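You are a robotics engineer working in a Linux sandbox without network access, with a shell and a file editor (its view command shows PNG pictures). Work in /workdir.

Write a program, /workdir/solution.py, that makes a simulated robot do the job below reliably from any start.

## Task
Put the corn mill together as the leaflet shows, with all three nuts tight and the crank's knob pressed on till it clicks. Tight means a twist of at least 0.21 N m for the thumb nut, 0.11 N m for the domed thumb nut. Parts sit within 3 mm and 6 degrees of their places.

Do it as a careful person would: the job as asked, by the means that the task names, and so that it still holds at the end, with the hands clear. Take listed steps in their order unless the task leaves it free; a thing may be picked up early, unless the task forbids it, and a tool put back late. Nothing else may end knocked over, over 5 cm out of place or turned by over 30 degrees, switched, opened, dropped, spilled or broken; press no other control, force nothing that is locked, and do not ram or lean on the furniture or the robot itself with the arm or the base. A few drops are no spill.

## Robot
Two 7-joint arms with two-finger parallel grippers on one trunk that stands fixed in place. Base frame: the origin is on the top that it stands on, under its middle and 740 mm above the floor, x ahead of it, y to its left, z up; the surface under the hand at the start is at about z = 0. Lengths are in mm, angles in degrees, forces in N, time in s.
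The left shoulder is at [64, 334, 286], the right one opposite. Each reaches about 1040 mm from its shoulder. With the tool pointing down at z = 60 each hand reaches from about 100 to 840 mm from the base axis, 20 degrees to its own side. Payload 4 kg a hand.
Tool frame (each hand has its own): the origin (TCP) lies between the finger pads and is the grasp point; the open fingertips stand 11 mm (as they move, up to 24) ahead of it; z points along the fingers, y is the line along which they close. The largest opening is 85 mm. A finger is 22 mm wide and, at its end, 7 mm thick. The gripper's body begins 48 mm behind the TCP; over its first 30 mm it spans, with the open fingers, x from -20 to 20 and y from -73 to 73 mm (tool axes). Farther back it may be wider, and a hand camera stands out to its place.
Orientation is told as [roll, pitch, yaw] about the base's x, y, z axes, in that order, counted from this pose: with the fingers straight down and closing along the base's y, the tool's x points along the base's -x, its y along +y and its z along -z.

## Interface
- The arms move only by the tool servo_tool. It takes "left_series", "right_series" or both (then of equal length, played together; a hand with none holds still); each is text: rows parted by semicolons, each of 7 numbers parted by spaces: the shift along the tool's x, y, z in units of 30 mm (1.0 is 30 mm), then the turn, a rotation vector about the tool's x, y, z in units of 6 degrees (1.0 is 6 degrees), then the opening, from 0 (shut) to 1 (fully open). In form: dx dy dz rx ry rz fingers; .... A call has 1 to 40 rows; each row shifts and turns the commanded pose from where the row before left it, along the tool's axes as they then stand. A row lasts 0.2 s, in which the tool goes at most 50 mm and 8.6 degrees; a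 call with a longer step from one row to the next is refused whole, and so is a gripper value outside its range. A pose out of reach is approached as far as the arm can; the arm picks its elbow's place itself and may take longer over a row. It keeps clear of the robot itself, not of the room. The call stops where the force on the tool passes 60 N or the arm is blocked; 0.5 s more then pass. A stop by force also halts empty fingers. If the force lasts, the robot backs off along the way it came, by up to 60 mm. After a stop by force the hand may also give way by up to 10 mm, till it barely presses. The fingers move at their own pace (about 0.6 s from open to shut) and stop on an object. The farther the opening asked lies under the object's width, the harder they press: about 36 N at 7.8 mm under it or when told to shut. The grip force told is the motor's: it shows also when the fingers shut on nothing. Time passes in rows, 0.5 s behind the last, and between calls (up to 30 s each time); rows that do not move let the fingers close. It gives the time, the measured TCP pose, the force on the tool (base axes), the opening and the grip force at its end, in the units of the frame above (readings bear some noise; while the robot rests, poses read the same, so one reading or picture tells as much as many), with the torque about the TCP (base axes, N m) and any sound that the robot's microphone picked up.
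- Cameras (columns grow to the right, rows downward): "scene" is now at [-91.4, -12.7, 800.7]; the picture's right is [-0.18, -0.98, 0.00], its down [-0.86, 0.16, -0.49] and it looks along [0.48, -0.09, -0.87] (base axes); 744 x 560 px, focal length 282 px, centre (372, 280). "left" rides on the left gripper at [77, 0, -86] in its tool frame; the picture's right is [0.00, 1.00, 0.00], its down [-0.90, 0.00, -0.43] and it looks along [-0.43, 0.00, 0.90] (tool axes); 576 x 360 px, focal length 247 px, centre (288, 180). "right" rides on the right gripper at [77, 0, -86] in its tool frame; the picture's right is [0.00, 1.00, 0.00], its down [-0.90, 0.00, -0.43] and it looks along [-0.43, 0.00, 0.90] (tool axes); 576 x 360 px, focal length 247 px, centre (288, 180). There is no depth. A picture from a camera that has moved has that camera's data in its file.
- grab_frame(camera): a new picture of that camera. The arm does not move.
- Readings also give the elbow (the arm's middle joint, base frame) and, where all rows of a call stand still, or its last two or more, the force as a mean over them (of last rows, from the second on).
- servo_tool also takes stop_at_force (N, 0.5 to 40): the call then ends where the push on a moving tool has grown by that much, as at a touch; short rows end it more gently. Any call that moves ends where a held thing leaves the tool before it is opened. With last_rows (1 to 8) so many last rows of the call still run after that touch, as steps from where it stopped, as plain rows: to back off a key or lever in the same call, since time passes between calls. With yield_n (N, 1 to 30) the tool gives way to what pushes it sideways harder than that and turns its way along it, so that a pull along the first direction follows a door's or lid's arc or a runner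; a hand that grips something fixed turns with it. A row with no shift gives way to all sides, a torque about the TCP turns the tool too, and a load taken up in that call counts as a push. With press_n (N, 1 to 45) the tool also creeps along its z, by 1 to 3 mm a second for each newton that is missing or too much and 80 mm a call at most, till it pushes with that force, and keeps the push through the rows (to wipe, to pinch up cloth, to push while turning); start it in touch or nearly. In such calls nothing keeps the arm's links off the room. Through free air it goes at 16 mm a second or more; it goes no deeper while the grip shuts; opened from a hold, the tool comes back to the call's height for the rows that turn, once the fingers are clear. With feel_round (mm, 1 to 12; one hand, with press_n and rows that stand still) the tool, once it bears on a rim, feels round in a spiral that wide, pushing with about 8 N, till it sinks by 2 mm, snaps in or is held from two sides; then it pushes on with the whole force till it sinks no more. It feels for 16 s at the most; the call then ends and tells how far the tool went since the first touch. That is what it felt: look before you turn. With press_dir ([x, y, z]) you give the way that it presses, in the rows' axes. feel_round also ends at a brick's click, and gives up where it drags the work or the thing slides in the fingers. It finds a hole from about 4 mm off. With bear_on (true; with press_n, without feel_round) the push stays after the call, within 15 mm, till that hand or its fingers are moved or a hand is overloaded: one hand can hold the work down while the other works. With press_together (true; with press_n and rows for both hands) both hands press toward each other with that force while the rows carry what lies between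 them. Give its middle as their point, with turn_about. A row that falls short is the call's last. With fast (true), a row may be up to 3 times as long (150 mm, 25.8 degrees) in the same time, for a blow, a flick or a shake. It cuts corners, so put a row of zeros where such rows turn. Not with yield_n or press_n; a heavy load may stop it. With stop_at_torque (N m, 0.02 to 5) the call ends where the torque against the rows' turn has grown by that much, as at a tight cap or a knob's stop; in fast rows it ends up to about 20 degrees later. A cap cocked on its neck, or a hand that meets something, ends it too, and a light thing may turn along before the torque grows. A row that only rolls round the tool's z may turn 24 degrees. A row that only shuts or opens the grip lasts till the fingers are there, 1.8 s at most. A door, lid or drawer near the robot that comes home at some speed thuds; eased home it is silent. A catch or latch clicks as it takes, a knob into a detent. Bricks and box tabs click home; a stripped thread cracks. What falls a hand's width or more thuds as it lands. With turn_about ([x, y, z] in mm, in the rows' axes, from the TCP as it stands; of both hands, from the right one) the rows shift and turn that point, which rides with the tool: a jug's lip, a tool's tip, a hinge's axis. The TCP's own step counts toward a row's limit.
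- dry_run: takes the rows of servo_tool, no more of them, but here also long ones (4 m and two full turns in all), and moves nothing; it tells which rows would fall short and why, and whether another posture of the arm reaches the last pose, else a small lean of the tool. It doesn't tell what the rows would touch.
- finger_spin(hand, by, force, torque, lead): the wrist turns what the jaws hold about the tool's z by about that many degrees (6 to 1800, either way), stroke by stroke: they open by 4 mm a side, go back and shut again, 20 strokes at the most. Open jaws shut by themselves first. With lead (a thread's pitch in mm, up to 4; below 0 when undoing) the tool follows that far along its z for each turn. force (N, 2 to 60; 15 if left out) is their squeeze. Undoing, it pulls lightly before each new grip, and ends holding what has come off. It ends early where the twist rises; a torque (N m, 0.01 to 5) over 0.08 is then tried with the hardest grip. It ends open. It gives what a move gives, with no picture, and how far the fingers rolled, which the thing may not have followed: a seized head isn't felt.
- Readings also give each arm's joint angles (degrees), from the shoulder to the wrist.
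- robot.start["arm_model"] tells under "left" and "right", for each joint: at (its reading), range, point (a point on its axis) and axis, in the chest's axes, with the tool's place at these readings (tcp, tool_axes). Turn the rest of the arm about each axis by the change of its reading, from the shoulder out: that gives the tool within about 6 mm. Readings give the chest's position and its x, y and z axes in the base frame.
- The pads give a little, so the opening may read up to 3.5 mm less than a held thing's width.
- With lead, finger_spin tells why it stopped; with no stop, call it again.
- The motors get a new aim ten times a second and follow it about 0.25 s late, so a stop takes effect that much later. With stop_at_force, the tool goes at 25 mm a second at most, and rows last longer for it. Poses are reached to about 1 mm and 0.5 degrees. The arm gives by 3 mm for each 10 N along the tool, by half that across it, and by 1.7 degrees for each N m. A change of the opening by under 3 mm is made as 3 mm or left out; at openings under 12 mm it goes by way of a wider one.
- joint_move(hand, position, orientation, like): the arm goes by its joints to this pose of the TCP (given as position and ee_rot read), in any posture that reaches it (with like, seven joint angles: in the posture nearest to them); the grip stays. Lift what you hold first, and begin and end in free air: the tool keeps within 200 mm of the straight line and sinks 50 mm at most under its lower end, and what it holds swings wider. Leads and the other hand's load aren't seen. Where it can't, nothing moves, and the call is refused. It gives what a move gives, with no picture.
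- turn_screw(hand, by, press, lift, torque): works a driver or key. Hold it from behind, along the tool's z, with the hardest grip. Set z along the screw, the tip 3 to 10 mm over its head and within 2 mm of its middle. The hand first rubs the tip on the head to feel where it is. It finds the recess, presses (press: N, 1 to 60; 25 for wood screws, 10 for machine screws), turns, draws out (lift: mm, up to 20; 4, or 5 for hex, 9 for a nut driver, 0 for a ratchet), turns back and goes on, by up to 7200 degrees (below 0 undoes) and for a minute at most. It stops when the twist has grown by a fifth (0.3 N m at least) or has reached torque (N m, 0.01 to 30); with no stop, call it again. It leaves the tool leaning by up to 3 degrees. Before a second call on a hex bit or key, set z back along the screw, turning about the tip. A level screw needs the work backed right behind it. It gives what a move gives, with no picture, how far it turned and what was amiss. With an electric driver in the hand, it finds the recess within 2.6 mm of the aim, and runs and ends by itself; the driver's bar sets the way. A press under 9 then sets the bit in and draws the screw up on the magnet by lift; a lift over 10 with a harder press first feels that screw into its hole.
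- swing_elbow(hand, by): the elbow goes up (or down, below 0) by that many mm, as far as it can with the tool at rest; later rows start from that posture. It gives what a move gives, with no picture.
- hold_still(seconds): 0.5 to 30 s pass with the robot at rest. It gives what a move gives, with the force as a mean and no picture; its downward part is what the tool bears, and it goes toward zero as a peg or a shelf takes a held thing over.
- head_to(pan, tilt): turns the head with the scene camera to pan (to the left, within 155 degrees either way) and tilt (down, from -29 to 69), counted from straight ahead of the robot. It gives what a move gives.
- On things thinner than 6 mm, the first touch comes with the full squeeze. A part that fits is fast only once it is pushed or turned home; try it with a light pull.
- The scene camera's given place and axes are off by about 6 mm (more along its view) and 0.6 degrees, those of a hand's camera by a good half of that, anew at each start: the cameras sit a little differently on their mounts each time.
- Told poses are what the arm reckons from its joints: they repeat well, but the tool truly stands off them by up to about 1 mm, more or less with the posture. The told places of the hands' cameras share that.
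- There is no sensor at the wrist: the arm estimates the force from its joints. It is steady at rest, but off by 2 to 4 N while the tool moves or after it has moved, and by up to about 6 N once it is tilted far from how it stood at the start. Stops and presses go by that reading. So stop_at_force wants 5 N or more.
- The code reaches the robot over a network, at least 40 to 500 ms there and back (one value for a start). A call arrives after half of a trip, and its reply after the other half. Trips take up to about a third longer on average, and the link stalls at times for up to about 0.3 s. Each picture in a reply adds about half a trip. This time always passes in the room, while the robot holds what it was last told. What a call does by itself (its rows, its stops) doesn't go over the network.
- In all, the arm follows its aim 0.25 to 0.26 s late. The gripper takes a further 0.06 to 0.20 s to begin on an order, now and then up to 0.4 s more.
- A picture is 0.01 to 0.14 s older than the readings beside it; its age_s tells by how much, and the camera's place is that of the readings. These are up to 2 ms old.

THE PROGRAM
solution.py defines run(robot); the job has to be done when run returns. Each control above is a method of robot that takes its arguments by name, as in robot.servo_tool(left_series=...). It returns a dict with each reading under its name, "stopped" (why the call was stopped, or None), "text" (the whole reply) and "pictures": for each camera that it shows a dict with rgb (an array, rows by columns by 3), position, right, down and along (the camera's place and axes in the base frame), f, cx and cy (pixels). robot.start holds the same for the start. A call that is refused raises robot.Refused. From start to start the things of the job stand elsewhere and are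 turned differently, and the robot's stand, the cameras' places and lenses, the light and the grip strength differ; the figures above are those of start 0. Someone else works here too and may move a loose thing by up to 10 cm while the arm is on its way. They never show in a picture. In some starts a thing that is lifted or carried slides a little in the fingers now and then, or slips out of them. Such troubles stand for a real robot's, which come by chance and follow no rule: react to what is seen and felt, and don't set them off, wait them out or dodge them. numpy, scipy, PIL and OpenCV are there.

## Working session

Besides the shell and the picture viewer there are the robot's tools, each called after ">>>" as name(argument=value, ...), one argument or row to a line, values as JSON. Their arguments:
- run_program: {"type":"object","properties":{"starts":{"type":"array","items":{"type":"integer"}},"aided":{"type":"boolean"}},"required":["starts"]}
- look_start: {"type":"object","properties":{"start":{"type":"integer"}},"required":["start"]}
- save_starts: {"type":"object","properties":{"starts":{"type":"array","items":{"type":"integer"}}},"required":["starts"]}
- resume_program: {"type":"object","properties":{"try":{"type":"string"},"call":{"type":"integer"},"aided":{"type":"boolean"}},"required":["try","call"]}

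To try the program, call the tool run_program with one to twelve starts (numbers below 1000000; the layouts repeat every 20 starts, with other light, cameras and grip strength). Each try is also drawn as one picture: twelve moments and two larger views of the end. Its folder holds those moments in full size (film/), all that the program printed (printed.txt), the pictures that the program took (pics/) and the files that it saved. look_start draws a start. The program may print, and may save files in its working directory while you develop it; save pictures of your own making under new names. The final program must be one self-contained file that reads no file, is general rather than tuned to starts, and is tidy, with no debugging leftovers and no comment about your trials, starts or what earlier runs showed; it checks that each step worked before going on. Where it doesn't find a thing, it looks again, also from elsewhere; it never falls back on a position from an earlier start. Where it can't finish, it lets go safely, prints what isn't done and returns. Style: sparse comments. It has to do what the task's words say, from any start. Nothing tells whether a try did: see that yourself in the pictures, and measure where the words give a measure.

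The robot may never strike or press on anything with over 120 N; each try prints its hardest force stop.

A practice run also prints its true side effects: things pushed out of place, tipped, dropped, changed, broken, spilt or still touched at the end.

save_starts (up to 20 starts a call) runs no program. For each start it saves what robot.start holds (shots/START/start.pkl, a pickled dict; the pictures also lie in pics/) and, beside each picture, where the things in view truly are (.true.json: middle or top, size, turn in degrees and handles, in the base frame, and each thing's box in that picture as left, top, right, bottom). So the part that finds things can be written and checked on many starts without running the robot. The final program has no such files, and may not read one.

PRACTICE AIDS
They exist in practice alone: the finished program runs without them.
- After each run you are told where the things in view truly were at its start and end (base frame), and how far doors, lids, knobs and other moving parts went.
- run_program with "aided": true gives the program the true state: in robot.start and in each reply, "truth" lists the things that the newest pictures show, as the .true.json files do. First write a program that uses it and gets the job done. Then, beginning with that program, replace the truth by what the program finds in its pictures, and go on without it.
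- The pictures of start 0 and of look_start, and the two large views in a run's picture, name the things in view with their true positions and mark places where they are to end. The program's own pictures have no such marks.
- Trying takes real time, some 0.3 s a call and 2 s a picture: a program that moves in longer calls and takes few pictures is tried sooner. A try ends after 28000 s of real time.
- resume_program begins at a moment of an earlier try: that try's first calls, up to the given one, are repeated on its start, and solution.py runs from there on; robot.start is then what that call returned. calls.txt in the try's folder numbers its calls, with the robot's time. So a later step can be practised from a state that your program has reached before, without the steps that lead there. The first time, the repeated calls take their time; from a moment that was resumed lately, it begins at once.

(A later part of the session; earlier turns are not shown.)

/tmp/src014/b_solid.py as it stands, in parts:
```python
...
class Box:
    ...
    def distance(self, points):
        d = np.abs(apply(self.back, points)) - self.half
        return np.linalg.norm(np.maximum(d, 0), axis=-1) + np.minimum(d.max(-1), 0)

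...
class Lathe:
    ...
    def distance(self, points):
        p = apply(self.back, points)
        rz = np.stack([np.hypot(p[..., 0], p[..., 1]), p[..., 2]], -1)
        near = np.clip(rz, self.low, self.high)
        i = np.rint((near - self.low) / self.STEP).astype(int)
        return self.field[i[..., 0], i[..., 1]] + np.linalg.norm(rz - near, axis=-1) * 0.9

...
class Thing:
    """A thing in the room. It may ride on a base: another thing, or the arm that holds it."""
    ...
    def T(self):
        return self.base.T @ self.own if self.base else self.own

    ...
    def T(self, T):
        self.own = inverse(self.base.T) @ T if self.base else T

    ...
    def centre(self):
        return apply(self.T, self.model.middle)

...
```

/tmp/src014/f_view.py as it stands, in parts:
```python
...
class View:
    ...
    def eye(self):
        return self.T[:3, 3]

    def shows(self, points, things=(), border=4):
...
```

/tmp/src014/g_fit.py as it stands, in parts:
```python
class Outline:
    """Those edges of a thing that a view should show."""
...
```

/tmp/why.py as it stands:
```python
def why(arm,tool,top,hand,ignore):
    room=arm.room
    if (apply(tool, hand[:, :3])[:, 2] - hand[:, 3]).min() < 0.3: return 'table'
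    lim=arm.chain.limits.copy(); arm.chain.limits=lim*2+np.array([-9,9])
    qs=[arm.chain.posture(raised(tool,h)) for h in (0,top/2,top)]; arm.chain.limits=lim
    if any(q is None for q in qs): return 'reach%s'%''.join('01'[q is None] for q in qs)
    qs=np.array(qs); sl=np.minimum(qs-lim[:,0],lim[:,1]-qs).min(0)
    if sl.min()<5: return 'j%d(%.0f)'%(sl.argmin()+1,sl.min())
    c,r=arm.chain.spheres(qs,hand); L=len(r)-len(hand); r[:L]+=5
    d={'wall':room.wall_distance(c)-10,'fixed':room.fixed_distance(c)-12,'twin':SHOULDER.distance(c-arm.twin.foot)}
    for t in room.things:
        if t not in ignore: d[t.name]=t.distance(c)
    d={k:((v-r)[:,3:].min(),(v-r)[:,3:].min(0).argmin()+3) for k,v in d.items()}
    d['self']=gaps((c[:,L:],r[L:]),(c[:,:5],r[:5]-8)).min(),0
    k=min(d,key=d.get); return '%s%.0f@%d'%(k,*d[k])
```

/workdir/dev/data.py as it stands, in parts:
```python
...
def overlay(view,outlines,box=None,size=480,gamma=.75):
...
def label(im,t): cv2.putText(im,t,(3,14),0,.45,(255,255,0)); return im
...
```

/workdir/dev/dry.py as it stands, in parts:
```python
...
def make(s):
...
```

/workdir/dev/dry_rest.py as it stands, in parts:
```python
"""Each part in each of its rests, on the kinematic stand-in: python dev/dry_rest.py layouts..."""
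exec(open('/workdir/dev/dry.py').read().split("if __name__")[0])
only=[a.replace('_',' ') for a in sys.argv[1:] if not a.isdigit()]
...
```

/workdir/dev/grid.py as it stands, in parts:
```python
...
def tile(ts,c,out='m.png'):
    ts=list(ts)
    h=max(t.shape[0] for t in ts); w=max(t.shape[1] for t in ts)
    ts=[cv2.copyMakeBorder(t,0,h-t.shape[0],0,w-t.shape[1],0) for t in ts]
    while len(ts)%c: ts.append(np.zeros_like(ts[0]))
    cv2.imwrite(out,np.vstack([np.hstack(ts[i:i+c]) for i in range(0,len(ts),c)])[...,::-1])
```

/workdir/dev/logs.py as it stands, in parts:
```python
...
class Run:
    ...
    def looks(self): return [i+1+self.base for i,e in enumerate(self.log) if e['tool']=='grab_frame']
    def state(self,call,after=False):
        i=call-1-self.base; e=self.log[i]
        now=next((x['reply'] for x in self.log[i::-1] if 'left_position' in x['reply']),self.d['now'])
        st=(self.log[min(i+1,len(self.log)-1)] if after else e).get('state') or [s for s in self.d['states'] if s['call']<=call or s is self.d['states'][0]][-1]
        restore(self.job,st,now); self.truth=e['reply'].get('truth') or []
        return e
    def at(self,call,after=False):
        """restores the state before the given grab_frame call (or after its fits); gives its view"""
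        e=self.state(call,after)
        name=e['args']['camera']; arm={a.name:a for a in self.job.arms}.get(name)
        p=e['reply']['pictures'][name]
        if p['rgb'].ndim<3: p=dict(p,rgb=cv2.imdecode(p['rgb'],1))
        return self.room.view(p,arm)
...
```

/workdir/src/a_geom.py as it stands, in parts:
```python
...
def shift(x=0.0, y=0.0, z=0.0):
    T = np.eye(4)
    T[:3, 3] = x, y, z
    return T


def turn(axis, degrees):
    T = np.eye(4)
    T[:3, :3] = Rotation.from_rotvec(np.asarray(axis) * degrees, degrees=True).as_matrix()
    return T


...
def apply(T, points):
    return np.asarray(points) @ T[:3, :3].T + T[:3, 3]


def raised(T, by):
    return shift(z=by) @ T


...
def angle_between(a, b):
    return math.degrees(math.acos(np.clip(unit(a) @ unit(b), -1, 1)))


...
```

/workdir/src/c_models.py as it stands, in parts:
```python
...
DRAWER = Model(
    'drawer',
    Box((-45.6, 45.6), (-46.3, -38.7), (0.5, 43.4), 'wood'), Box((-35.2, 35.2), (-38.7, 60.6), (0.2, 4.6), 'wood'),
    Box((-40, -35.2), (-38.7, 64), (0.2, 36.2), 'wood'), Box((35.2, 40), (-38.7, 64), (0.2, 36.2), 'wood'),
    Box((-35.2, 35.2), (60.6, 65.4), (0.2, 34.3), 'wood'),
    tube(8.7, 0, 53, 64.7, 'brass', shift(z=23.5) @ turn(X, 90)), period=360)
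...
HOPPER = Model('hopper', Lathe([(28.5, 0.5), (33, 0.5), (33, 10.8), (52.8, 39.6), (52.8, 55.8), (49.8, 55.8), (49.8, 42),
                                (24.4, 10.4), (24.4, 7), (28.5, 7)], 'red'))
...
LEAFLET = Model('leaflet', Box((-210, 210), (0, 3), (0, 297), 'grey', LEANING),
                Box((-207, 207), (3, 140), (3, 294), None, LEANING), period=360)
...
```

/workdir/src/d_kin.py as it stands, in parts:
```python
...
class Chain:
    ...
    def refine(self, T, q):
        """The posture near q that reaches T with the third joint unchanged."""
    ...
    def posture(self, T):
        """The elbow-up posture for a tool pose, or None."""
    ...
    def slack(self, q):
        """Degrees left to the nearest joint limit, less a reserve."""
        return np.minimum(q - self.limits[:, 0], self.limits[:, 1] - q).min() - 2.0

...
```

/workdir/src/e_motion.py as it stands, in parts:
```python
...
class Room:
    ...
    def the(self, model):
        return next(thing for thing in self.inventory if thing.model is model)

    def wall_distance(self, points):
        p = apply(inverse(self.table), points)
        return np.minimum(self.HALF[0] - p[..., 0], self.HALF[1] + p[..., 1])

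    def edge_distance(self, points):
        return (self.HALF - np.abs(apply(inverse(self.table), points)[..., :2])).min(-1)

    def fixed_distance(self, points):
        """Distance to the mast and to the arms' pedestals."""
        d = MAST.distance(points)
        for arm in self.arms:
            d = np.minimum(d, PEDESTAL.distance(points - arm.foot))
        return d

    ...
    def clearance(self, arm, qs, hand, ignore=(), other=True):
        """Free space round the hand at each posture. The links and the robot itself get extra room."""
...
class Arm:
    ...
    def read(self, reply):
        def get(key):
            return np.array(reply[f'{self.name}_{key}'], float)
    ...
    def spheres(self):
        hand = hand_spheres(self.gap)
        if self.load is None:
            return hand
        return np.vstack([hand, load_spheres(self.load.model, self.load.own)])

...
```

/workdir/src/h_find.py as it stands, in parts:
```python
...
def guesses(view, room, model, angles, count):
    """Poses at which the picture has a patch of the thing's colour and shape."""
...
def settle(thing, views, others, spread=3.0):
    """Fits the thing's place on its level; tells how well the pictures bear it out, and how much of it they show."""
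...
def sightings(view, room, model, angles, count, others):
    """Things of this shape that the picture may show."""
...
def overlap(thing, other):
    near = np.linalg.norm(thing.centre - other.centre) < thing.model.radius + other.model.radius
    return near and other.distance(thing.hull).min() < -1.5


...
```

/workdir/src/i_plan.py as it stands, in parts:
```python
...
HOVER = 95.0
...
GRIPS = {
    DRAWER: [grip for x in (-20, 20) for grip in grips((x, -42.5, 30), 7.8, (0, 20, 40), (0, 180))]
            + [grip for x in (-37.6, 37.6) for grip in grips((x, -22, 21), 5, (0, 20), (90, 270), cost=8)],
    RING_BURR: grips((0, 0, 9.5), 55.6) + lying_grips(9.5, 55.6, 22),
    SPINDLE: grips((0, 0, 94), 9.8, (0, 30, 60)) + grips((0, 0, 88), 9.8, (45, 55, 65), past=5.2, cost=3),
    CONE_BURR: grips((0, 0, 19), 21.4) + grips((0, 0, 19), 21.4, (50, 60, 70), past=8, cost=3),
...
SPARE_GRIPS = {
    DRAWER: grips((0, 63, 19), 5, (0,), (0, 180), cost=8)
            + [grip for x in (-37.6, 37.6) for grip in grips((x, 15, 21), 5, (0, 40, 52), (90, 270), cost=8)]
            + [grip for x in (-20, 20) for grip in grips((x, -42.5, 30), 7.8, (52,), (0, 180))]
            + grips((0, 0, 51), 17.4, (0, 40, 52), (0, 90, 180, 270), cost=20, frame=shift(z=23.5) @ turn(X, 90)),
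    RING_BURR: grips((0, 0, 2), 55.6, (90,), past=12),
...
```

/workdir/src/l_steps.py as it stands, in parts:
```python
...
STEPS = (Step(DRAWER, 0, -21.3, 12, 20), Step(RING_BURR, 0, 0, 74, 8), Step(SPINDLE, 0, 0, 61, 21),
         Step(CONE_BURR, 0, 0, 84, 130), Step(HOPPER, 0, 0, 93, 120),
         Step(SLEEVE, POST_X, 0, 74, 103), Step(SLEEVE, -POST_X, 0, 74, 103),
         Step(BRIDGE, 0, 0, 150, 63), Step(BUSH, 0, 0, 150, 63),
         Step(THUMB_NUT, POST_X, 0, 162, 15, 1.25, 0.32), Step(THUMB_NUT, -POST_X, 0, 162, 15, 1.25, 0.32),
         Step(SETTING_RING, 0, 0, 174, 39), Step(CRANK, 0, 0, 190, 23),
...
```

```bash
cd /workdir && grep -v ">>" runs/016_start12/notes.txt | cut -c1-220 | awk -F'[[ ]' '$2>=330 && $2<=800' | head -150
```

```text
[330 854s] let go drawer [ 0.1  -0.    1.48] [-3.7  2.9 -1.9]
[336 861s] confirm case 0.83 0.13 [-2.29  1.6   0.  ] 0.14
[336 861s] drawer 29.97 0.42
[341 872s] pushed stopped in row 7 (right hand): the force on the tool changed by as muc 3.24 [-0.7 -0.8  0.3]
[345 876s] confirm case 0.7 0.25 [-2.46  1.83  0.  ] 0.14
[345 876s] drawer 11.62 0.14
[345 876s] TROUBLE the drawer is not home
[351 893s] confirm case 0.85 0.16 [1.09 0.75 0.  ] 0.07
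[351 893s] drawer 0.2 0.31
[356 902s] pushed stopped in row 9 (left hand): the force on the tool changed by as much 5.45 [0.5 0.2 0.7]
[360 906s] confirm case 0.65 0.21 [-0.13  0.16  0.  ] 0.06
[360 906s] drawer 7.31 0.29
[360 906s] TROUBLE the drawer is not home
[365 919s] confirm case 0.75 0.24 [-0.78 -0.73  0.  ] -0.07
[365 919s] drawer 10.71 0.14
[370 928s] pushed stopped in row 8 (right hand): the force on the tool changed by as muc 5.31 [-0.7  0.8 -0.1]
[374 932s] confirm case 0.72 0.26 [-0.12 -0.12  0.  ] -0.01
[374 932s] drawer 11.64 0.13
[374 932s] TROUBLE the drawer is not home
[379 945s] confirm case 0.91 0.16 [1.13 0.81 0.  ] 0.06
[379 945s] drawer -0.21 0.29
[384 954s] pushed stopped in row 7 (left hand): the force on the tool changed by as much 5.14 [-0.4  0.3  0.1]
[388 958s] confirm case 0.66 0.21 [-0.11 -0.19  0.  ] 0.08
[388 958s] drawer -0.25 0.3
[389 960s] === step 1
[389 960s] reach for ring burr right 0 1.25
[393 972s] confirm ring burr 0.7 1.0 [-0.62 -0.63  0.  ] -0.0
[393 972s] rivals [0.21 0.25]
[395 974s] confirm ring burr 0.65 1.0 [ 0.55 -0.18  0.  ] 0.0
[395 974s] glance ring burr 0.7 1.0
[395 974s] glance sleeve 0.86 1.0
[395 974s] glance domed nut 0.74 1.0
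[398 979s] gripped 56.0 55.6 38.7 [-1.1  1.2 -0.4]
[403 988s] in hand ring burr 0.43 -0.77 0.66
[403 988s] confirm case 0.7 0.91 [-1.63 -0.14 -0.  ] -0.19
[405 993s] in hand ring burr 0.49 -0.72 0.7
[405 993s] confirm case 0.61 0.76 [ 0.84 -0.21  0.  ] 0.05
[407 997s] sink stopped in row 8 (right hand): the force on the tool changed by as muc [-0.03 -0.22  0.3 ] [ 0.2  0.4 -2.4]
[408 999s] press [0.07 0.08 0.2 ] [-0.2 -0.9  5.5]
[408 999s] let go ring burr [-0.04  0.13  0.2 ] [-0.2 -0.9  5.5]
[412 1004s] === step 2
[412 1004s] reach for spindle left 30 13.88
[415 1009s] confirm spindle holder 0.94 0.67 [-0.27 -0.07  0.  ] 0.02
[417 1011s] confirm spindle holder 0.94 0.96 [-0.29  0.02  0.  ] -0.02
[420 1017s] gripped 9.9 9.8 38.7 [-0.2  1.  -0.2]
[422 1020s] REFUSED joint_move it found no way there; nothing moved {'position': array([550., 385., 101.]), 'like': array([-38.,  74.,   0.,  72., -59., 101., 148.])} [array([ 13.,  11.,  -1., 120.,   1.,  79.,   1.]), a
[425 1030s] DROP spindle 112.32 78.95 [565.42 271.16 138.72]
[428 1034s] TROUBLE dropped on purpose
[432 1041s] swept 116 1 0.0
[432 1041s] found spindle 0.4 [554.5  337.64   6.94] -0.04 [(0.29, 'spindle', 1, -0.0)]
[439 1065s] found spindle 0.65 [554.69 338.76   6.94] -0.04 [(0.65, 'spindle', 0, -0.0), (0.46, 'spindle', 1, -0.0)]
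[439 1065s] still lost []
[439 1065s] COMPARE spindle found belief [556.58 338.47   8.94] [-1.    0.   -0.04] truth [555.0, 338.0, 7.0] 92 -172.0 [-5.0, 19.0]
[439 1065s] reach for spindle left -45 19.4
[442 1069s] confirm spindle 0.82 0.84 [-0.11  0.07  0.  ] -0.0
[444 1071s] confirm spindle 0.76 1.0 [0.48 0.82 0.  ] 0.0
[444 1071s] glance sleeve 0.73 0.95
[444 1071s] glance cone burr 0.78 1.0
[447 1075s] gripped 9.9 9.8 39.2 [-0.3 -0.5  0.7]
[452 1088s] in hand spindle 0.45 -0.5 0.46
[452 1088s] confirm case 0.76 0.34 [0.82 0.08 0.  ] -0.03
[454 1094s] in hand spindle 0.45 -0.56 0.47
[454 1094s] confirm case 0.78 0.33 [ 0.6 -0.2  0. ] 0.03
[456 1098s] sink None [-0.36  0.2   0.96] [-0.3  0.1  3.4]
[457 1100s] press [-0.06 -0.2   0.96] [-1.4  1.   6.8]
[457 1100s] let go spindle [ 0.97 -0.13  1.1 ] [-1.4  1.   6.8]
[460 1104s] RESULT spindle fitted
[461 1105s] === step 3
[461 1105s] reach for cone burr left 30 11.42
[465 1119s] confirm cone burr 0.74 1.0 [-0.01  0.16  0.  ] -0.0
[467 1121s] confirm cone burr 0.71 1.0 [-0.32 -0.47  0.  ] 0.0
[467 1121s] glance sleeve 0.75 1.0
[467 1121s] glance cone burr 0.74 1.0
[467 1121s] glance spindle holder 0.88 1.0
[470 1125s] gripped 21.6 21.4 38.6 [0.4 0.8 0.3]
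[475 1137s] in hand cone burr 0.68 0.27 0.71
[475 1137s] confirm case 0.77 0.32 [-0.2  0.8  0. ] 0.01
[477 1139s] in hand cone burr 0.66 0.28 0.68
[477 1139s] confirm case 0.79 0.37 [-0.14 -0.17  0.  ] 0.05
[479 1148s] sink None [ 1.12  0.26 -0.2 ] [0.  0.9 3.3]
[480 1150s] press [ 1.12  0.16 -0.2 ] [-0.7  2.1  6.6]
[480 1150s] let go cone burr [-0.05  1.11 -0.2 ] [-0.7  2.1  6.6]
[484 1156s] === step 4
[484 1156s] reach for hopper right 30 11.33
[488 1175s] confirm hopper 0.75 1.0 [4.55 5.76 0.  ] -0.0
[488 1175s] rivals []
[490 1177s] confirm hopper 0.6 0.93 [-0.73  0.45  0.  ] 0.0
[490 1177s] glance hopper 0.75 1.0
[490 1177s] glance sleeve 0.81 1.0
[493 1181s] gripped 4.8 4.8 36.1 [-2.4 -0.3  2.7]
[496 1190s] REFUSED joint_move it found no way there; nothing moved {'position': array([295., 359., 206.]), 'like': array([  68.,   67.,  -20.,  104.,  163.,   95., -157.])} [array([-28., -22.,   1., 100.,   0., 102.,  7
[498 1198s] REFUSED joint_move it found no way there; nothing moved {'position': array([295., 359., 206.]), 'like': array([  68.,   67.,  -20.,  104.,  163.,   95., -157.])} [array([-28., -22.,   1., 100.,   0., 102.,  7
[499 1199s] REFUSED joint_move it found no way there; nothing moved {'position': array([462., 211., 326.]), 'like': array([  67.,   52.,  -16.,   99.,  122.,   94., -102.])} [array([-28., -22.,   1., 100.,   0., 102.,  7
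[501 1207s] DROP hopper 115.67 157.57 [548.7  339.18 229.26]
[504 1211s] TROUBLE dropped on purpose
[509 1227s] swept 128 1 4.0
[509 1227s] still lost ['hopper']
[513 1231s] swept 291 2 3.0
[513 1231s] still lost ['hopper']
[533 1275s] swept 1187 8 44.12
[533 1275s] still lost ['hopper']
[539 1297s] swept 102 3 22.0
[544 1315s] still lost ['hopper']
[559 1372s] swept 376 6 18.5
[564 1394s] still lost ['hopper']
[564 1394s] COMPARE hopper lost belief [525.77 311.85 208.66] [-0.68  0.6  -0.44] truth [520.0, 204.0, 29.0] 0 92.0 [0.0, 57.0]
[564 1394s] TROUBLE the hopper is not to be found
[566 1403s] swept 128 1 0.5
[566 1403s] still lost ['hopper']
[568 1405s] swept 291 1 10.5
[568 1405s] still lost ['hopper']
[585 1458s] swept 1190 7 53.5
[585 1458s] still lost ['hopper']
[593 1480s] swept 117 4 15.0
[593 1480s] still lost ['hopper']
[607 1514s] swept 350 6 27.5
[607 1514s] still lost ['hopper']
[607 1514s] COMPARE hopper lost belief [525.77 311.85 208.66] [-0.68  0.6  -0.44] truth [520.0, 204.0, 29.0] 0 92.0 [0.0, 57.0]
[607 1514s] TROUBLE the hopper is not to be found
[609 1521s] swept 128 1 0.0
[609 1521s] still lost ['hopper']
[611 1524s] swept 291 1 10.5
[611 1524s] still lost ['hopper']
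[625 1550s] swept 1140 7 51.62
[625 1550s] still lost ['hopper']
[633 1570s] swept 99 3 21.0
[635 1578s] still lost ['hopper']
[649 1626s] swept 274 6 24.5
[651 1634s] still lost ['hopper']
[651 1634s] COMPARE hopper lost belief [525.77 311.85 208.66] [-0.68  0.6  -0.44] truth [520.0, 204.0, 29.0] 0 92.0 [0.0, 57.0]
[651 1634s] TROUBLE the hopper is not to be found
[651 1634s] TROUBLE the hopper is not to be found
[651 1634s] TROUBLE the hopper is not to be found
[651 1634s] TROUBLE the hopper is not to be found
[651 1634s] TROUBLE the hopper is not to be found
[651 1634s] TROUBLE the hopper is not to be found
[651 1634s] TROUBLE the hopper is not to be found
[651 1634s] TROUBLE the hopper is not to be found
[651 1634s] TROUBLE the hopper is not to be found
[651 1634s] RESULT hopper failed
[652 1638s] === step 5
[652 1638s] reach for sleeve right 0 4.6
[658 1664s] confirm sleeve 0.78 1.0 [-0.73 -0.42  0.  ] 0.0
[658 1664s] rivals []
[660 1666s] confirm sleeve 0.8 1.0 [0.38 0.45 0.  ] -0.0
[660 1666s] glance sleeve 0.78 1.0
[660 1666s] glance thumb nut 0.71 1.0
[663 1671s] gripped 19.2 19.8 38.5 [-0.4  0.2 -0.3]
[667 1690s] DROP sleeve 77.95 66.53 [448.59 345.9   76.11]
[670 1694s] TROUBLE dropped on purpose
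```

```bash
cd /workdir && export OMP_NUM_THREADS=1 OPENBLAS_NUM_THREADS=1 && cat dev/slides.py | head -40; cat dev/lib.py dev/grid.py; cat > /tmp/t1.py <<'E'
exec(open('/workdir/dev/slides.py').read().split("if __name__")[0])
def note(*a): print(*[round(float(x),2) if isinstance(x,(float,np.floating)) else x for x in a])
R=Run('016_start12'); calls=[c for c in R.looks() if 505<=c<=564]
ims=[]
for c in calls:
    v=R.at(c); th=Thing(HOPPER,shift(520,204)); 
    if v.shows(th.hull).mean()>.3:
        s=sightings(v,R.room,HOPPER,(0,0),2,R.room.things)
        print(c,v.eye.round(),[(t.centre.round(),settle(t,[v],R.room.things)) for t in s],[g[:3,3].round() for g in guesses(v,R.room,HOPPER,(0,0),2)], [(o.name) for o in R.room.things if overlap(th,o)])
        ims.append(label(overlay(v,[Outline(v,th)]),str(c)))
tile(ims[:8],4)
E
python /tmp/t1.py
```

```text
"""True pose of held things in the tool frame, call by call; prints changes."""
exec(open('/workdir/dev/logs.py').read())
INV={v:k for k,v in NAMES.items()}
def tname(m): return next((k for k,v in NAMES.items() if globals()[v] is m),None)
def true_of(R,th):
    c=[t for t in R.truth if t['name']==tname(th.model)]
    return min(c,key=lambda t:np.linalg.norm(np.array(t['centre'])-th.centre),default=None)
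def box_centre(th): return apply(th.T,(th.model.hull.min(0)+th.model.hull.max(0))/2)
if __name__=='__main__':
  for name in sys.argv[1:]:
    R=Run(name); last={}
    for c in range(R.base+1,R.base+len(R.log)):
        e=R.state(c,True)
        for a in R.job.arms:
            if not a.load: last.pop(a.name,None); continue
            t=true_of(R,a.load)
            if t is None: continue
            p=apply(inverse(a.T),t['centre']); err=p-apply(inverse(a.T),box_centre(a.load)); dt=t['tilt']-min(angle_between(a.load.T[:3,2],Z),angle_between(a.load.T[:3,2],-Z))
            l=last.get(a.name)
            if l is not None and l[0] is a.load.model and (np.linalg.norm(p-l[1])>2.2 or np.linalg.norm(err-l[2])>2.2 or abs(dt-l[3])>4) and np.linalg.norm(a.force)<5:
                print(name,c,e['tool'][:6],a.load.name,'grip',a.grip.tilt,'moved',(p-l[1]).round(1),'err',err.round(1),'tilt err %.0f'%dt)
            last[a.name]=(a.load.model,p,err,dt)
import glob,pickle,json,sys,time
import numpy as np
np.set_printoptions(precision=2,suppress=True,linewidth=170)
for f in sorted(glob.glob('/workdir/src/*.py')):
    exec(compile(open(f).read(),f,'exec'))
def shot(s):
    st=pickle.load(open(f'/workdir/shots/{s}/start.pkl','rb'))
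    tr={}
    for c in ('scene','left','right'):
        j=json.load(open(f'/workdir/shots/{s}/pics/000_{c}.true.json'))
        for t in (j['things'] if isinstance(j,dict) else j): tr[(t['name'],tuple(t['centre']))]=t
    return st,list(tr.values())
def note(*a): print(*[round(float(x),2) if isinstance(x,(float,np.floating)) else x for x in a])
import pickle,sys,numpy as np,cv2
def rectify(pic,O,U,V,ur,vr,k):
    u,v=np.meshgrid(np.arange(ur[0],ur[1],1/k),np.arange(vr[0],vr[1],1/k))
    P=O+u[...,None]*U+v[...,None]*V-pic['position']
    z=P@pic['along']
    mx=(pic['cx']-0.5+pic['f']*(P@pic['right'])/z).astype('f4'); my=(pic['cy']-0.5+pic['f']*(P@pic['down'])/z).astype('f4')
    return cv2.remap(pic['rgb'],mx,my,cv2.INTER_CUBIC)
def grid(im,ur,vr,k,step=10,gamma=0.6):
    im=(255*(im/255.)**gamma).astype('u1'); ov=im.copy()
    for u in range(-(-ur[0]//step)*step,ur[1],step):
        x=int(round((u-ur[0])*k)); cv2.line(ov,(x,0),(x,im.shape[0]),(255,0,0) if u%(5*step)==0 else (0,255,255))
    for v in range(-(-vr[0]//step)*step,vr[1],step):
        y=int(round((v-vr[0])*k)); cv2.line(ov,(0,y),(im.shape[1],y),(255,0,0) if v%(5*step)==0 else (0,255,255))
    im=cv2.addWeighted(im,.7,ov,.3,0)
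    for u in range(-(-ur[0]//step)*step,ur[1],step):
        if u%(2*step)==0: cv2.putText(im,str(u),(int((u-ur[0])*k)-10,12),0,0.38,(0,0,255))
    for v in range(-(-vr[0]//step)*step,vr[1],step):
        if v%(2*step)==0: cv2.putText(im,str(v),(0,int((v-vr[0])*k)+4),0,0.38,(0,0,255))
    return im
def tile(ts,c,out='m.png'):
    ts=list(ts)
    h=max(t.shape[0] for t in ts); w=max(t.shape[1] for t in ts)
    ts=[cv2.copyMakeBorder(t,0,h-t.shape[0],0,w-t.shape[1],0) for t in ts]
    while len(ts)%c: ts.append(np.zeros_like(ts[0]))
    cv2.imwrite(out,np.vstack([np.hstack(ts[i:i+c]) for i in range(0,len(ts),c)])[...,::-1])
509 [498. 274. 299.] [(array([520., 205.,  28.]), (0.6700889655844187, 0.6586102719033232))] [array([521., 211.,   0.]), array([691., 232.,   0.])] ['sleeve']
511 [498. 272. 329.] [(array([520., 206.,  28.]), (0.6471546800728885, 0.74))] [array([518., 212.,   0.]), array([692., 219.,   0.])] ['sleeve']
513 [389. 174. 329.] [(array([520., 205.,  28.]), (0.48689758881505013, 0.9409722222222222))] [array([522., 205.,   0.]), array([685., 142.,   0.])] ['sleeve']
549 [377. 118. 328.] [(array([519., 203.,  28.]), (0.6606785709027838, 0.9721254355400697))] [array([522., 203.,   0.]), array([676., 210.,   0.])] ['sleeve']
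557 [471. 154. 385.] [(array([520., 205.,  28.]), (0.5459152566240731, 0.97265625))] [array([520., 205.,   0.]), array([684., 452.,   0.])] ['sleeve']
```

View /workdir/m.png

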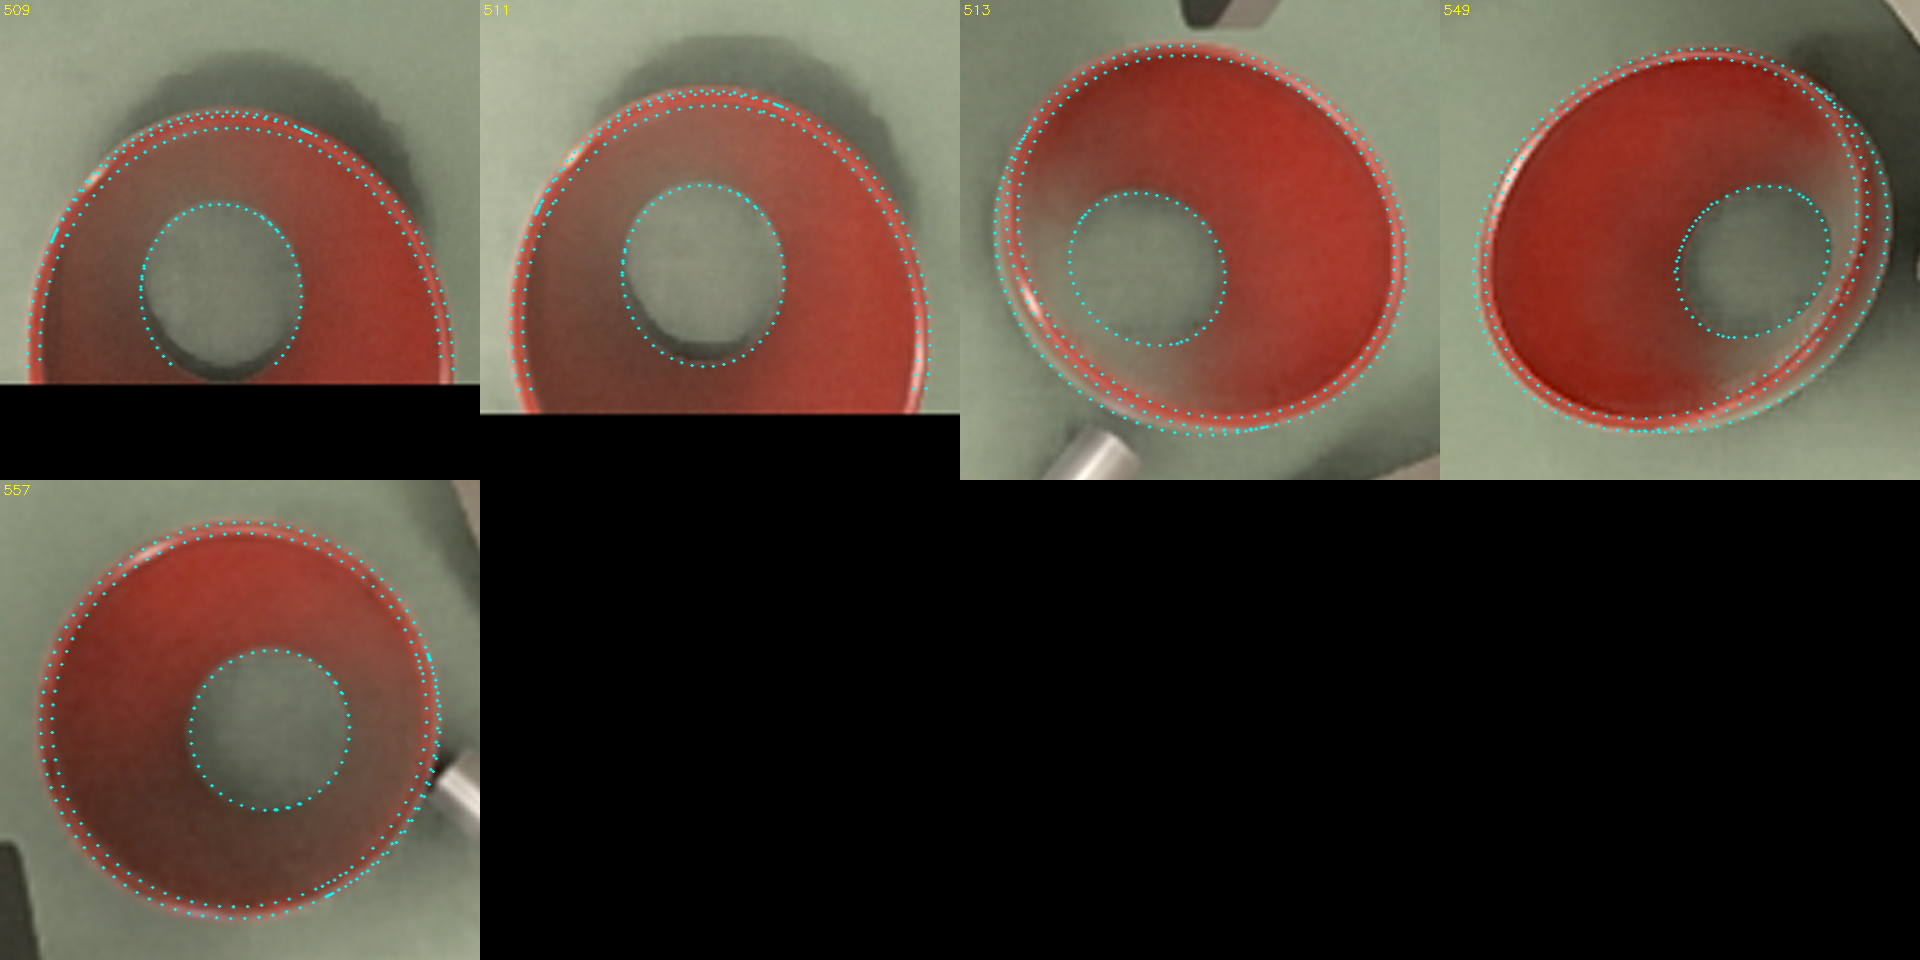

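```bash
cd /workdir && export OMP_NUM_THREADS=1 OPENBLAS_NUM_THREADS=1 && grep -H -E "\] (drawer|pushed)" runs/01[56]*/notes.txt | sed -E 's/runs.//; s/.notes.txt//; s/stopped in row [0-9]+ \((left|right) hand\): the force on the tool changed by as much?/\1/' | awk -F: '{a[$1]=a[$1] " |" $2} END {for (k in a) print k, a[k]}' | sed -E 's/\[[0-9]+ [0-9]+s\]//g' | sort | cut -c1-250; cat > /tmp/t1.py <<'E'
exec(open('/workdir/dev/slides.py').read().split("if __name__")[0])
R=Run('016_start12'); ims=[]
for c in (336,345,351,360,365,388):
    v=R.at(c,True); th=R.room.the(DRAWER)
    if c>336: th.own=STEPS[0].seat
    ims.append(label(overlay(v,[Outline(v,th,R.room.things)]),str(c)))
tile(ims[:8],3)
E
python /tmp/t1.py
```

```text
015_start0  | drawer 30.66 0.79 | pushed stopped in row 11 (right hand) | drawer 0.98 0.76
015_start13  | drawer 29.34 0.43 | pushed left 7.98 [-2.3 -0.3  0.8] | drawer -0.04 0.58
015_start14  | drawer 28.64 0.59 | pushed left 7.61 [-1.4 -3.2 -1.5] | drawer 7.67 0.27 | drawer 7.74 0.27 | pushed right 5.29 [-0.3 -0.1 -1.6] | drawer 0.12 0.53
015_start15  | drawer 30.91 0.7 | pushed stopped in row 10 (right hand) | drawer 1.55 0.76
015_start18  | drawer 30.04 0.48 | pushed left 7.61 [-1.2  0.4  0.3] | drawer 0.22 0.56
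015_start2  | drawer 29.68 0.56 | pushed stopped in row 10 (right hand) | drawer 0.19 0.56
015_start5  | drawer 31.26 0.58 | pushed stopped in row 10 (right hand) | drawer 1.13 0.56
015_start7  | drawer 30.8 0.62 | pushed left 7.18 [-0.9 -0.2 -0.1] | drawer 1.54 0.67
015_start8  | drawer 30.24 0.54 | pushed stopped in row 10 (right hand) | drawer 8.01 0.3 | drawer 0.34 0.55 | pushed left 7.79 [ 0.7 -0.2 -0.5] | drawer 0.24 0.65
015_start9  | drawer 29.16 0.56 | pushed stopped in row 10 (right hand) | drawer 0.24 0.57
016_start1  | drawer 30.17 0.68 | pushed left 6.36 [-0.3  1.7  1.2] | drawer 1.17 0.67
016_start10  | drawer 29.11 0.66 | pushed stopped in row 10 (right hand) | drawer 1.24 0.66
016_start11  | drawer 28.87 0.46 | pushed left 7.56 [-0.2 -0.1 -0.9] | drawer 0.17 0.31
016_start12  | drawer 29.97 0.42 | pushed right 3.24 [-0.7 -0.8  0.3] | drawer 11.62 0.14 | drawer 0.2 0.31 | pushed left 5.45 [0.5 0.2 0.7] | drawer 7.31 0.29 | drawer 10.71 0.14 | pushed right 5.31 [-0.7  0.8 -0.1] | drawer 11.64 0.13 | drawer -0.2
016_start17  | drawer 29.07 0.69 | pushed left 7.15 [-1.4 -0.4  0.9] | drawer 3.94 0.35 | drawer 11.0 0.15 | pushed right 5.47 [ 0.3 -0.2 -0.2] | drawer 0.26 0.32
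016_start3  | drawer 30.25 0.65 | pushed stopped in row 10 (right hand) | drawer 0.33 0.36
016_start4  | drawer 30.21 0.55 | pushed stopped in row 10 (right hand) | drawer 0.57 0.31
016_start6  | drawer 30.5 0.52 | pushed stopped in row 10 (right hand) | drawer 0.43 0.39
```

View /workdir/m.png

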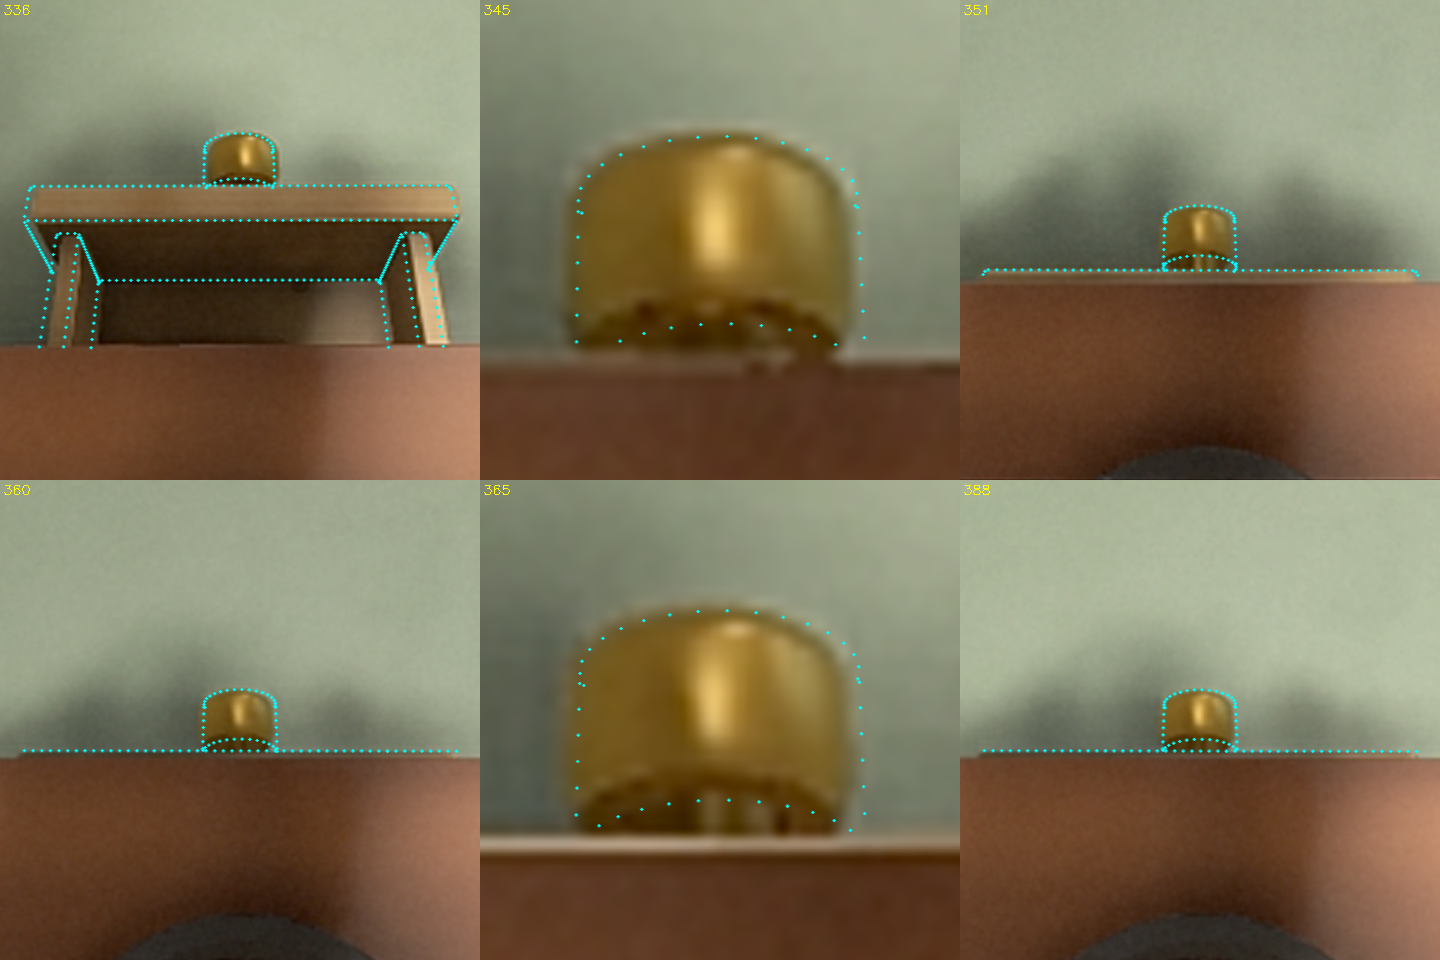

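```bash
cd /workdir && export OMP_NUM_THREADS=1 OPENBLAS_NUM_THREADS=1 && grep -H -E "no take|no grip suits" runs/016*/notes.txt | sed -E 's/runs.//; s/.notes.txt//' | awk '!s[$1 $5 $6 $7 $8 $9 $10]++' | awk -F'[][ ]' '{k=$1 $2; if(!(k in s)){s[k]=1; print}}' | head -40; cat > /tmp/t1.py <<'E'
exec(open('/workdir/dev/slides.py').read().split("if __name__")[0])
import re
def why(arm, tool, top, hand, ignore):
    corner = 2.6 * abs(tool[2, 0] * tool[2, 2])
    if abs(tool[2,1])>.3 or angle_between(tool[:3, 2], -Z)>71: return None
    if (apply(tool, hand[:, :3])[:, 2] - hand[:, 3]).min() < max(corner, 0.3): return 'table'
    ends = [arm.chain.posture(raised(tool, h)) for h in (0, top)]
    if ends[0] is None or ends[1] is None: return 'reach'
    if np.abs(ends[0] - ends[1]).max() > 60: return 'jump'
    qs = [arm.chain.refine(raised(tool, h), ends[0] + (ends[1] - ends[0]) * h / top) for h in (0, 8, *np.arange(20, top, 22), top)]
    if any(q is None for q in qs): return 'refine'
    qs=np.array(qs); room=arm.room
    if arm.chain.slack(qs)<3: return 'slack'
    free=room.clearance(arm, qs, hand, ignore, other=False).min()
    if free>=2.5: return 'OK'
    c,r=arm.chain.spheres(qs,hand); L=len(r)-len(hand)
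    d={'wall':room.wall_distance(c)-10,'fixed':room.fixed_distance(c)-12}
    for t in room.things:
        if t not in ignore: d[t.name]=t.distance(c.reshape(-1,3)).reshape(c.shape[:2])
    d={k:(v-r)[:,3:].min() for k,v in d.items()}
    k=min(d,key=d.get); return '%s'%k, round(float(d[k]))
if __name__=='__main__':
  seen=set()
  for name in sorted(glob.glob('/workdir/runs/016_*')):
    hits=[(int(m[1]),m[2] or m[3]) for m in re.finditer(r'\[(\d+) \d+s\] (?:RESULT (.*) no take|TROUBLE no grip suits the (.*))',open(name+'/notes.txt').read())]
    if not hits: continue
    R=Run(os.path.basename(name))
    for c,n in dict.fromkeys(hits):
        if (name,n) in seen: continue
        seen.add((name,n))
        R.state(c,True); ths=[t for t in R.room.things if t.name==n]
        for th in ths:
            res={}
            for g in GRIPS[th.model]+SPARE_GRIPS[th.model]:
                for a in R.job.arms:
                    for s in range(0,360,th.model.period or 15):
                        w=why(a,th.T@turn(Z,s)@g.T,HOVER,g.hand,[th])
                        if isinstance(w,tuple): res[w[0]]=max(res.get(w[0],-999),w[1])
                        elif w: res[w]=res.get(w,0)+1
            print(name[-11:],c,n,th.centre.round(),th.T[2,:3],'wall %.0f edge %.0f'%(R.room.wall_distance(th.centre),R.room.edge_distance(th.centre)),res)
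E
cp /tmp/t1.py dev/why.py; python /tmp/t1.py
```

```text
016_start1:[60 156s] RESULT crank no take
016_start1:[92 243s] TROUBLE no grip suits the thumb nut
016_start1:[447 1347s] TROUBLE no grip suits the ring burr
016_start10:[362 1019s] TROUBLE no grip suits the ring burr
016_start10:[363 1027s] TROUBLE no grip suits the ring burr
016_start12:[110 313s] TROUBLE no grip suits the crank
016_start16:[180 486s] TROUBLE no grip suits the drawer
016_start16:[254 702s] TROUBLE no grip suits the ring burr
016_start17:[116 330s] TROUBLE no grip suits the setting ring
016_start17:[340 921s] TROUBLE no grip suits the domed nut
016_start19:[97 298s] TROUBLE no grip suits the crank
016_start19:[180 489s] TROUBLE no grip suits the domed nut
016_start3:[453 1170s] TROUBLE no grip suits the ring burr
016_start4:[218 634s] TROUBLE no grip suits the setting ring
016_start6:[137 344s] TROUBLE no grip suits the thumb nut
/016_start1 60 crank [ 502. -659.   16.] [0. 0. 1.] wall 33 edge 33 {'reach': 20, 'wall': -5, 'jump': 2, 'slack': 2, 'table': 4}
/016_start1 92 thumb nut [606. 134.  15.] [-1.  0.  0.] wall 75 edge 75 {'leaflet': -11, 'table': 88, 'wall': -9, 'reach': 7}
/016_start1 92 thumb nut [ 145. -122.    7.] [0. 0. 1.] wall 535 edge 265 {'OK': 108, 'reach': 171, 'fixed': 32, 'case': 4, 'slack': 18, 'jump': 21, 'knob': 6, 'table': 48}
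/016_start1 447 ring burr [667. 303.  28.] [-1.  0.  0.] wall 15 edge 15 {'wall': -33, 'slack': 1, 'reach': 33, 'table': 6}
016_start10 362 ring burr [ 19. 302.  28.] [-1.  0.  0.] wall 720 edge 80 {'slack': 2, 'fixed': -54, 'reach': 57, 'table': 6}
016_start12 110 crank [   9. -698.   12.] [ 0. -1.  0.] wall 38 edge 38 {'reach': 14, 'wall': -17}
016_start16 180 drawer [ 580. -321.   25.] [-0.    0.07 -1.  ] wall 135 edge 135 {'reach': 4, 'slack': 2, 'table': 2}
016_start16 254 ring burr [  29. -353.   28.] [-1.  0.  0.] wall 184 edge 114 {'fixed': -46, 'reach': 34, 'slack': 3, 'table': 6, 'jump': 2}
016_start17 116 setting ring [ 720. -698.   17.] [-1.  0.  0.] wall 38 edge 38 {'reach': 28, 'table': 42, 'wall': -17}
016_start17 340 domed nut [ 275. -377.    9.] [-0.  0. -1.] wall 365 edge 321 {'reach': 188, 'fixed': 27, 'OK': 86, 'case': -3, 'leaflet': -15, 'wall': 5, 'jump': 8, 'table': 96, 'slack': 3}
016_start19 97 crank [ 215. -227.    7.] [ 0.22  0.   -0.97] wall 271 edge 271 {}
016_start19 180 domed nut [ 195. -404.   12.] [-1.  0.  0.] wall 93 edge 93 {'table': 78, 'fixed': -46, 'reach': 17, 'slack': 1, 'wall': -105}
/016_start3 453 ring burr [ 27. 355.  28.] [-1.  0.  0.] wall 710 edge 90 {'reach': 35, 'fixed': -48, 'table': 6}
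/016_start4 218 setting ring [ 85. 367.  17.] [-1.  0.  0.] wall 598 edge 202 {'reach': 17, 'table': 42, 'fixed': -64}
/016_start6 137 thumb nut [ 552. -535.   15.] [-1.  0.  0.] wall -7 edge -7 {'reach': 21, 'table': 88, 'wall': -79, 'jump': 1, 'slack': 1}
/016_start6 137 thumb nut [ 506. -314.    7.] [0. 0. 1.] wall 214 edge 214 {'reach': 234, 'OK': 215, 'wall': 7, 'leaflet': 5, 'jump': 10, 'slack': 11, 'table': 48, 'case': -20}
/016_start6 137 knob [ 334. -282.   15.] [-0.99  0.    0.12] wall 245 edge 245 {'reach': 9, 'table': 74, 'jump': 3, 'wall': -53, 'slack': 3, 'OK': 12, 'setting ring': -8, 'case': 3}
```

```bash
cd /workdir && export OMP_NUM_THREADS=1 OPENBLAS_NUM_THREADS=1 && grep -v ">>" runs/016_start1/notes.txt | cut -c1-200 | awk -F'[[ ]' '$2>=38 && $2<=62' | grep -v found; cat > /tmp/t1.py <<'E'
exec(open('/workdir/dev/dry.py').read().split("if __name__")[0])
for s in range(20):
    sim,job=make(s); room=job.room
    d=sorted((round(room.wall_distance(t.hull).min()),t.name) for t in room.things if t.model is not LEAFLET)
    e=sorted((round(room.edge_distance(t.hull).min()),t.name) for t in room.things if t.model is not LEAFLET)
    f=sorted((round(room.fixed_distance(t.hull).min()),t.name) for t in room.things if t.model is not LEAFLET)
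    print(s,d[:2],e[:1],f[:1])
E
python /tmp/t1.py; cat dev/drops.py | head -50
```

```text
[39 110s] confirm case 0.71 0.98 [-0.91  1.79  0.  ] 0.08
[39 110s] label [-0.12 -0.42 -0.45]
[39 110s] plan ['crank', 'thumb nut', 'domed nut', 'hopper', 'ring burr', 'bush', 'spindle', 'drawer']
[39 110s] === stand up crank
[39 110s] reach for crank right 15 6.34
[42 117s] confirm crank 0.68 1.0 [-0.45 -1.45  0.  ] 0.2
[42 117s] rivals [0.44]
[44 119s] confirm crank 0.07 1.0 [ 0.08 -0.55  0.  ] 0.52
[44 119s] TROUBLE the crank is not where it was
[51 129s] swept 120 2 0.0
[51 129s] still lost ['crank']
[55 137s] swept 92 2 0.0
[60 156s] still lost []
[60 156s] RESULT crank no take
[61 162s] === stand up thumb nut
[61 162s] reach for thumb nut left 30 11.5
0 [(79, 'domed nut'), (115, 'ring burr')] [(79, 'domed nut')] [(28, 'thumb nut')]
1 [(69, 'bridge'), (95, 'cone burr')] [(44, 'ring burr')] [(52, 'knob')]
2 [(81, 'cone burr'), (92, 'domed nut')] [(81, 'cone burr')] [(11, 'knob')]
3 [(83, 'bridge'), (179, 'domed nut')] [(83, 'bridge')] [(31, 'drawer')]
4 [(72, 'bridge'), (179, 'knob')] [(72, 'bridge')] [(44, 'hopper')]
5 [(81, 'bush'), (129, 'cone burr')] [(78, 'ring burr')] [(25, 'domed nut')]
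6 [(105, 'bridge'), (199, 'thumb nut')] [(37, 'cone burr')] [(57, 'drawer')]
7 [(56, 'bridge'), (161, 'knob')] [(48, 'cone burr')] [(32, 'sleeve')]
8 [(54, 'bridge'), (185, 'sleeve')] [(54, 'bridge')] [(52, 'bridge')]
9 [(94, 'bridge'), (94, 'ring burr')] [(94, 'bridge')] [(76, 'knob')]
10 [(120, 'bush'), (123, 'thumb nut')] [(79, 'ring burr')] [(55, 'setting ring')]
11 [(101, 'bridge'), (103, 'crank')] [(101, 'bridge')] [(48, 'setting ring')]
12 [(91, 'thumb nut'), (146, 'bridge')] [(91, 'thumb nut')] [(27, 'drawer')]
13 [(88, 'hopper'), (124, 'thumb nut')] [(71, 'ring burr')] [(94, 'knob')]
14 [(125, 'thumb nut'), (161, 'domed nut')] [(125, 'thumb nut')] [(31, 'bridge')]
15 [(96, 'drawer'), (96, 'thumb nut')] [(96, 'drawer')] [(45, 'knob')]
16 [(76, 'bridge'), (184, 'thumb nut')] [(76, 'bridge')] [(27, 'bush')]
17 [(59, 'setting ring'), (125, 'bridge')] [(59, 'setting ring')] [(35, 'bush')]
18 [(86, 'knob'), (105, 'bridge')] [(86, 'knob')] [(34, 'bush')]
19 [(62, 'bridge'), (187, 'sleeve')] [(62, 'bridge')] [(48, 'ring burr')]
exec(open('/workdir/dev/slides.py').read().split("if __name__")[0])
for name in sys.argv[1:]:
    R=Run(name)
    for i,e in enumerate(R.log):
        r=e['reply']; 
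        if 'left the tool' in (r.get('stopped') or '') or 'thud' in str(r.get('heard','')):
            R.state(i+1); arm=next((a for a in R.job.arms if a.load),None)
            if not arm: print(name,i+1,'no load',r.get('heard')); continue
            th=arm.load; g=max(j for j in range(i) if R.log[j]['state'] and not any(b==arm.name for _,_,b,_ in R.log[j]['state']['things']))
            t0=R.log[g]['reply'].get('time')
            after=None
            for j in range(i,min(i+25,len(R.log))):
                c=[t for t in R.log[j]['reply'].get('truth') or [] if t['name']==tname(th.model)]
                if c and j>i+2: after=c; break
            print(name,i+1,th.name,'tilt',arm.grip and arm.grip.tilt,e['tool'],'%.1fs after grip'%(r['time']-t0),'from',R.log[i-1]['reply'].get(arm.name+'_position'),'to',r[arm.name+'_position'],r.get('heard'),[(t['centre'],t['tilt']) for t in after or []])
```

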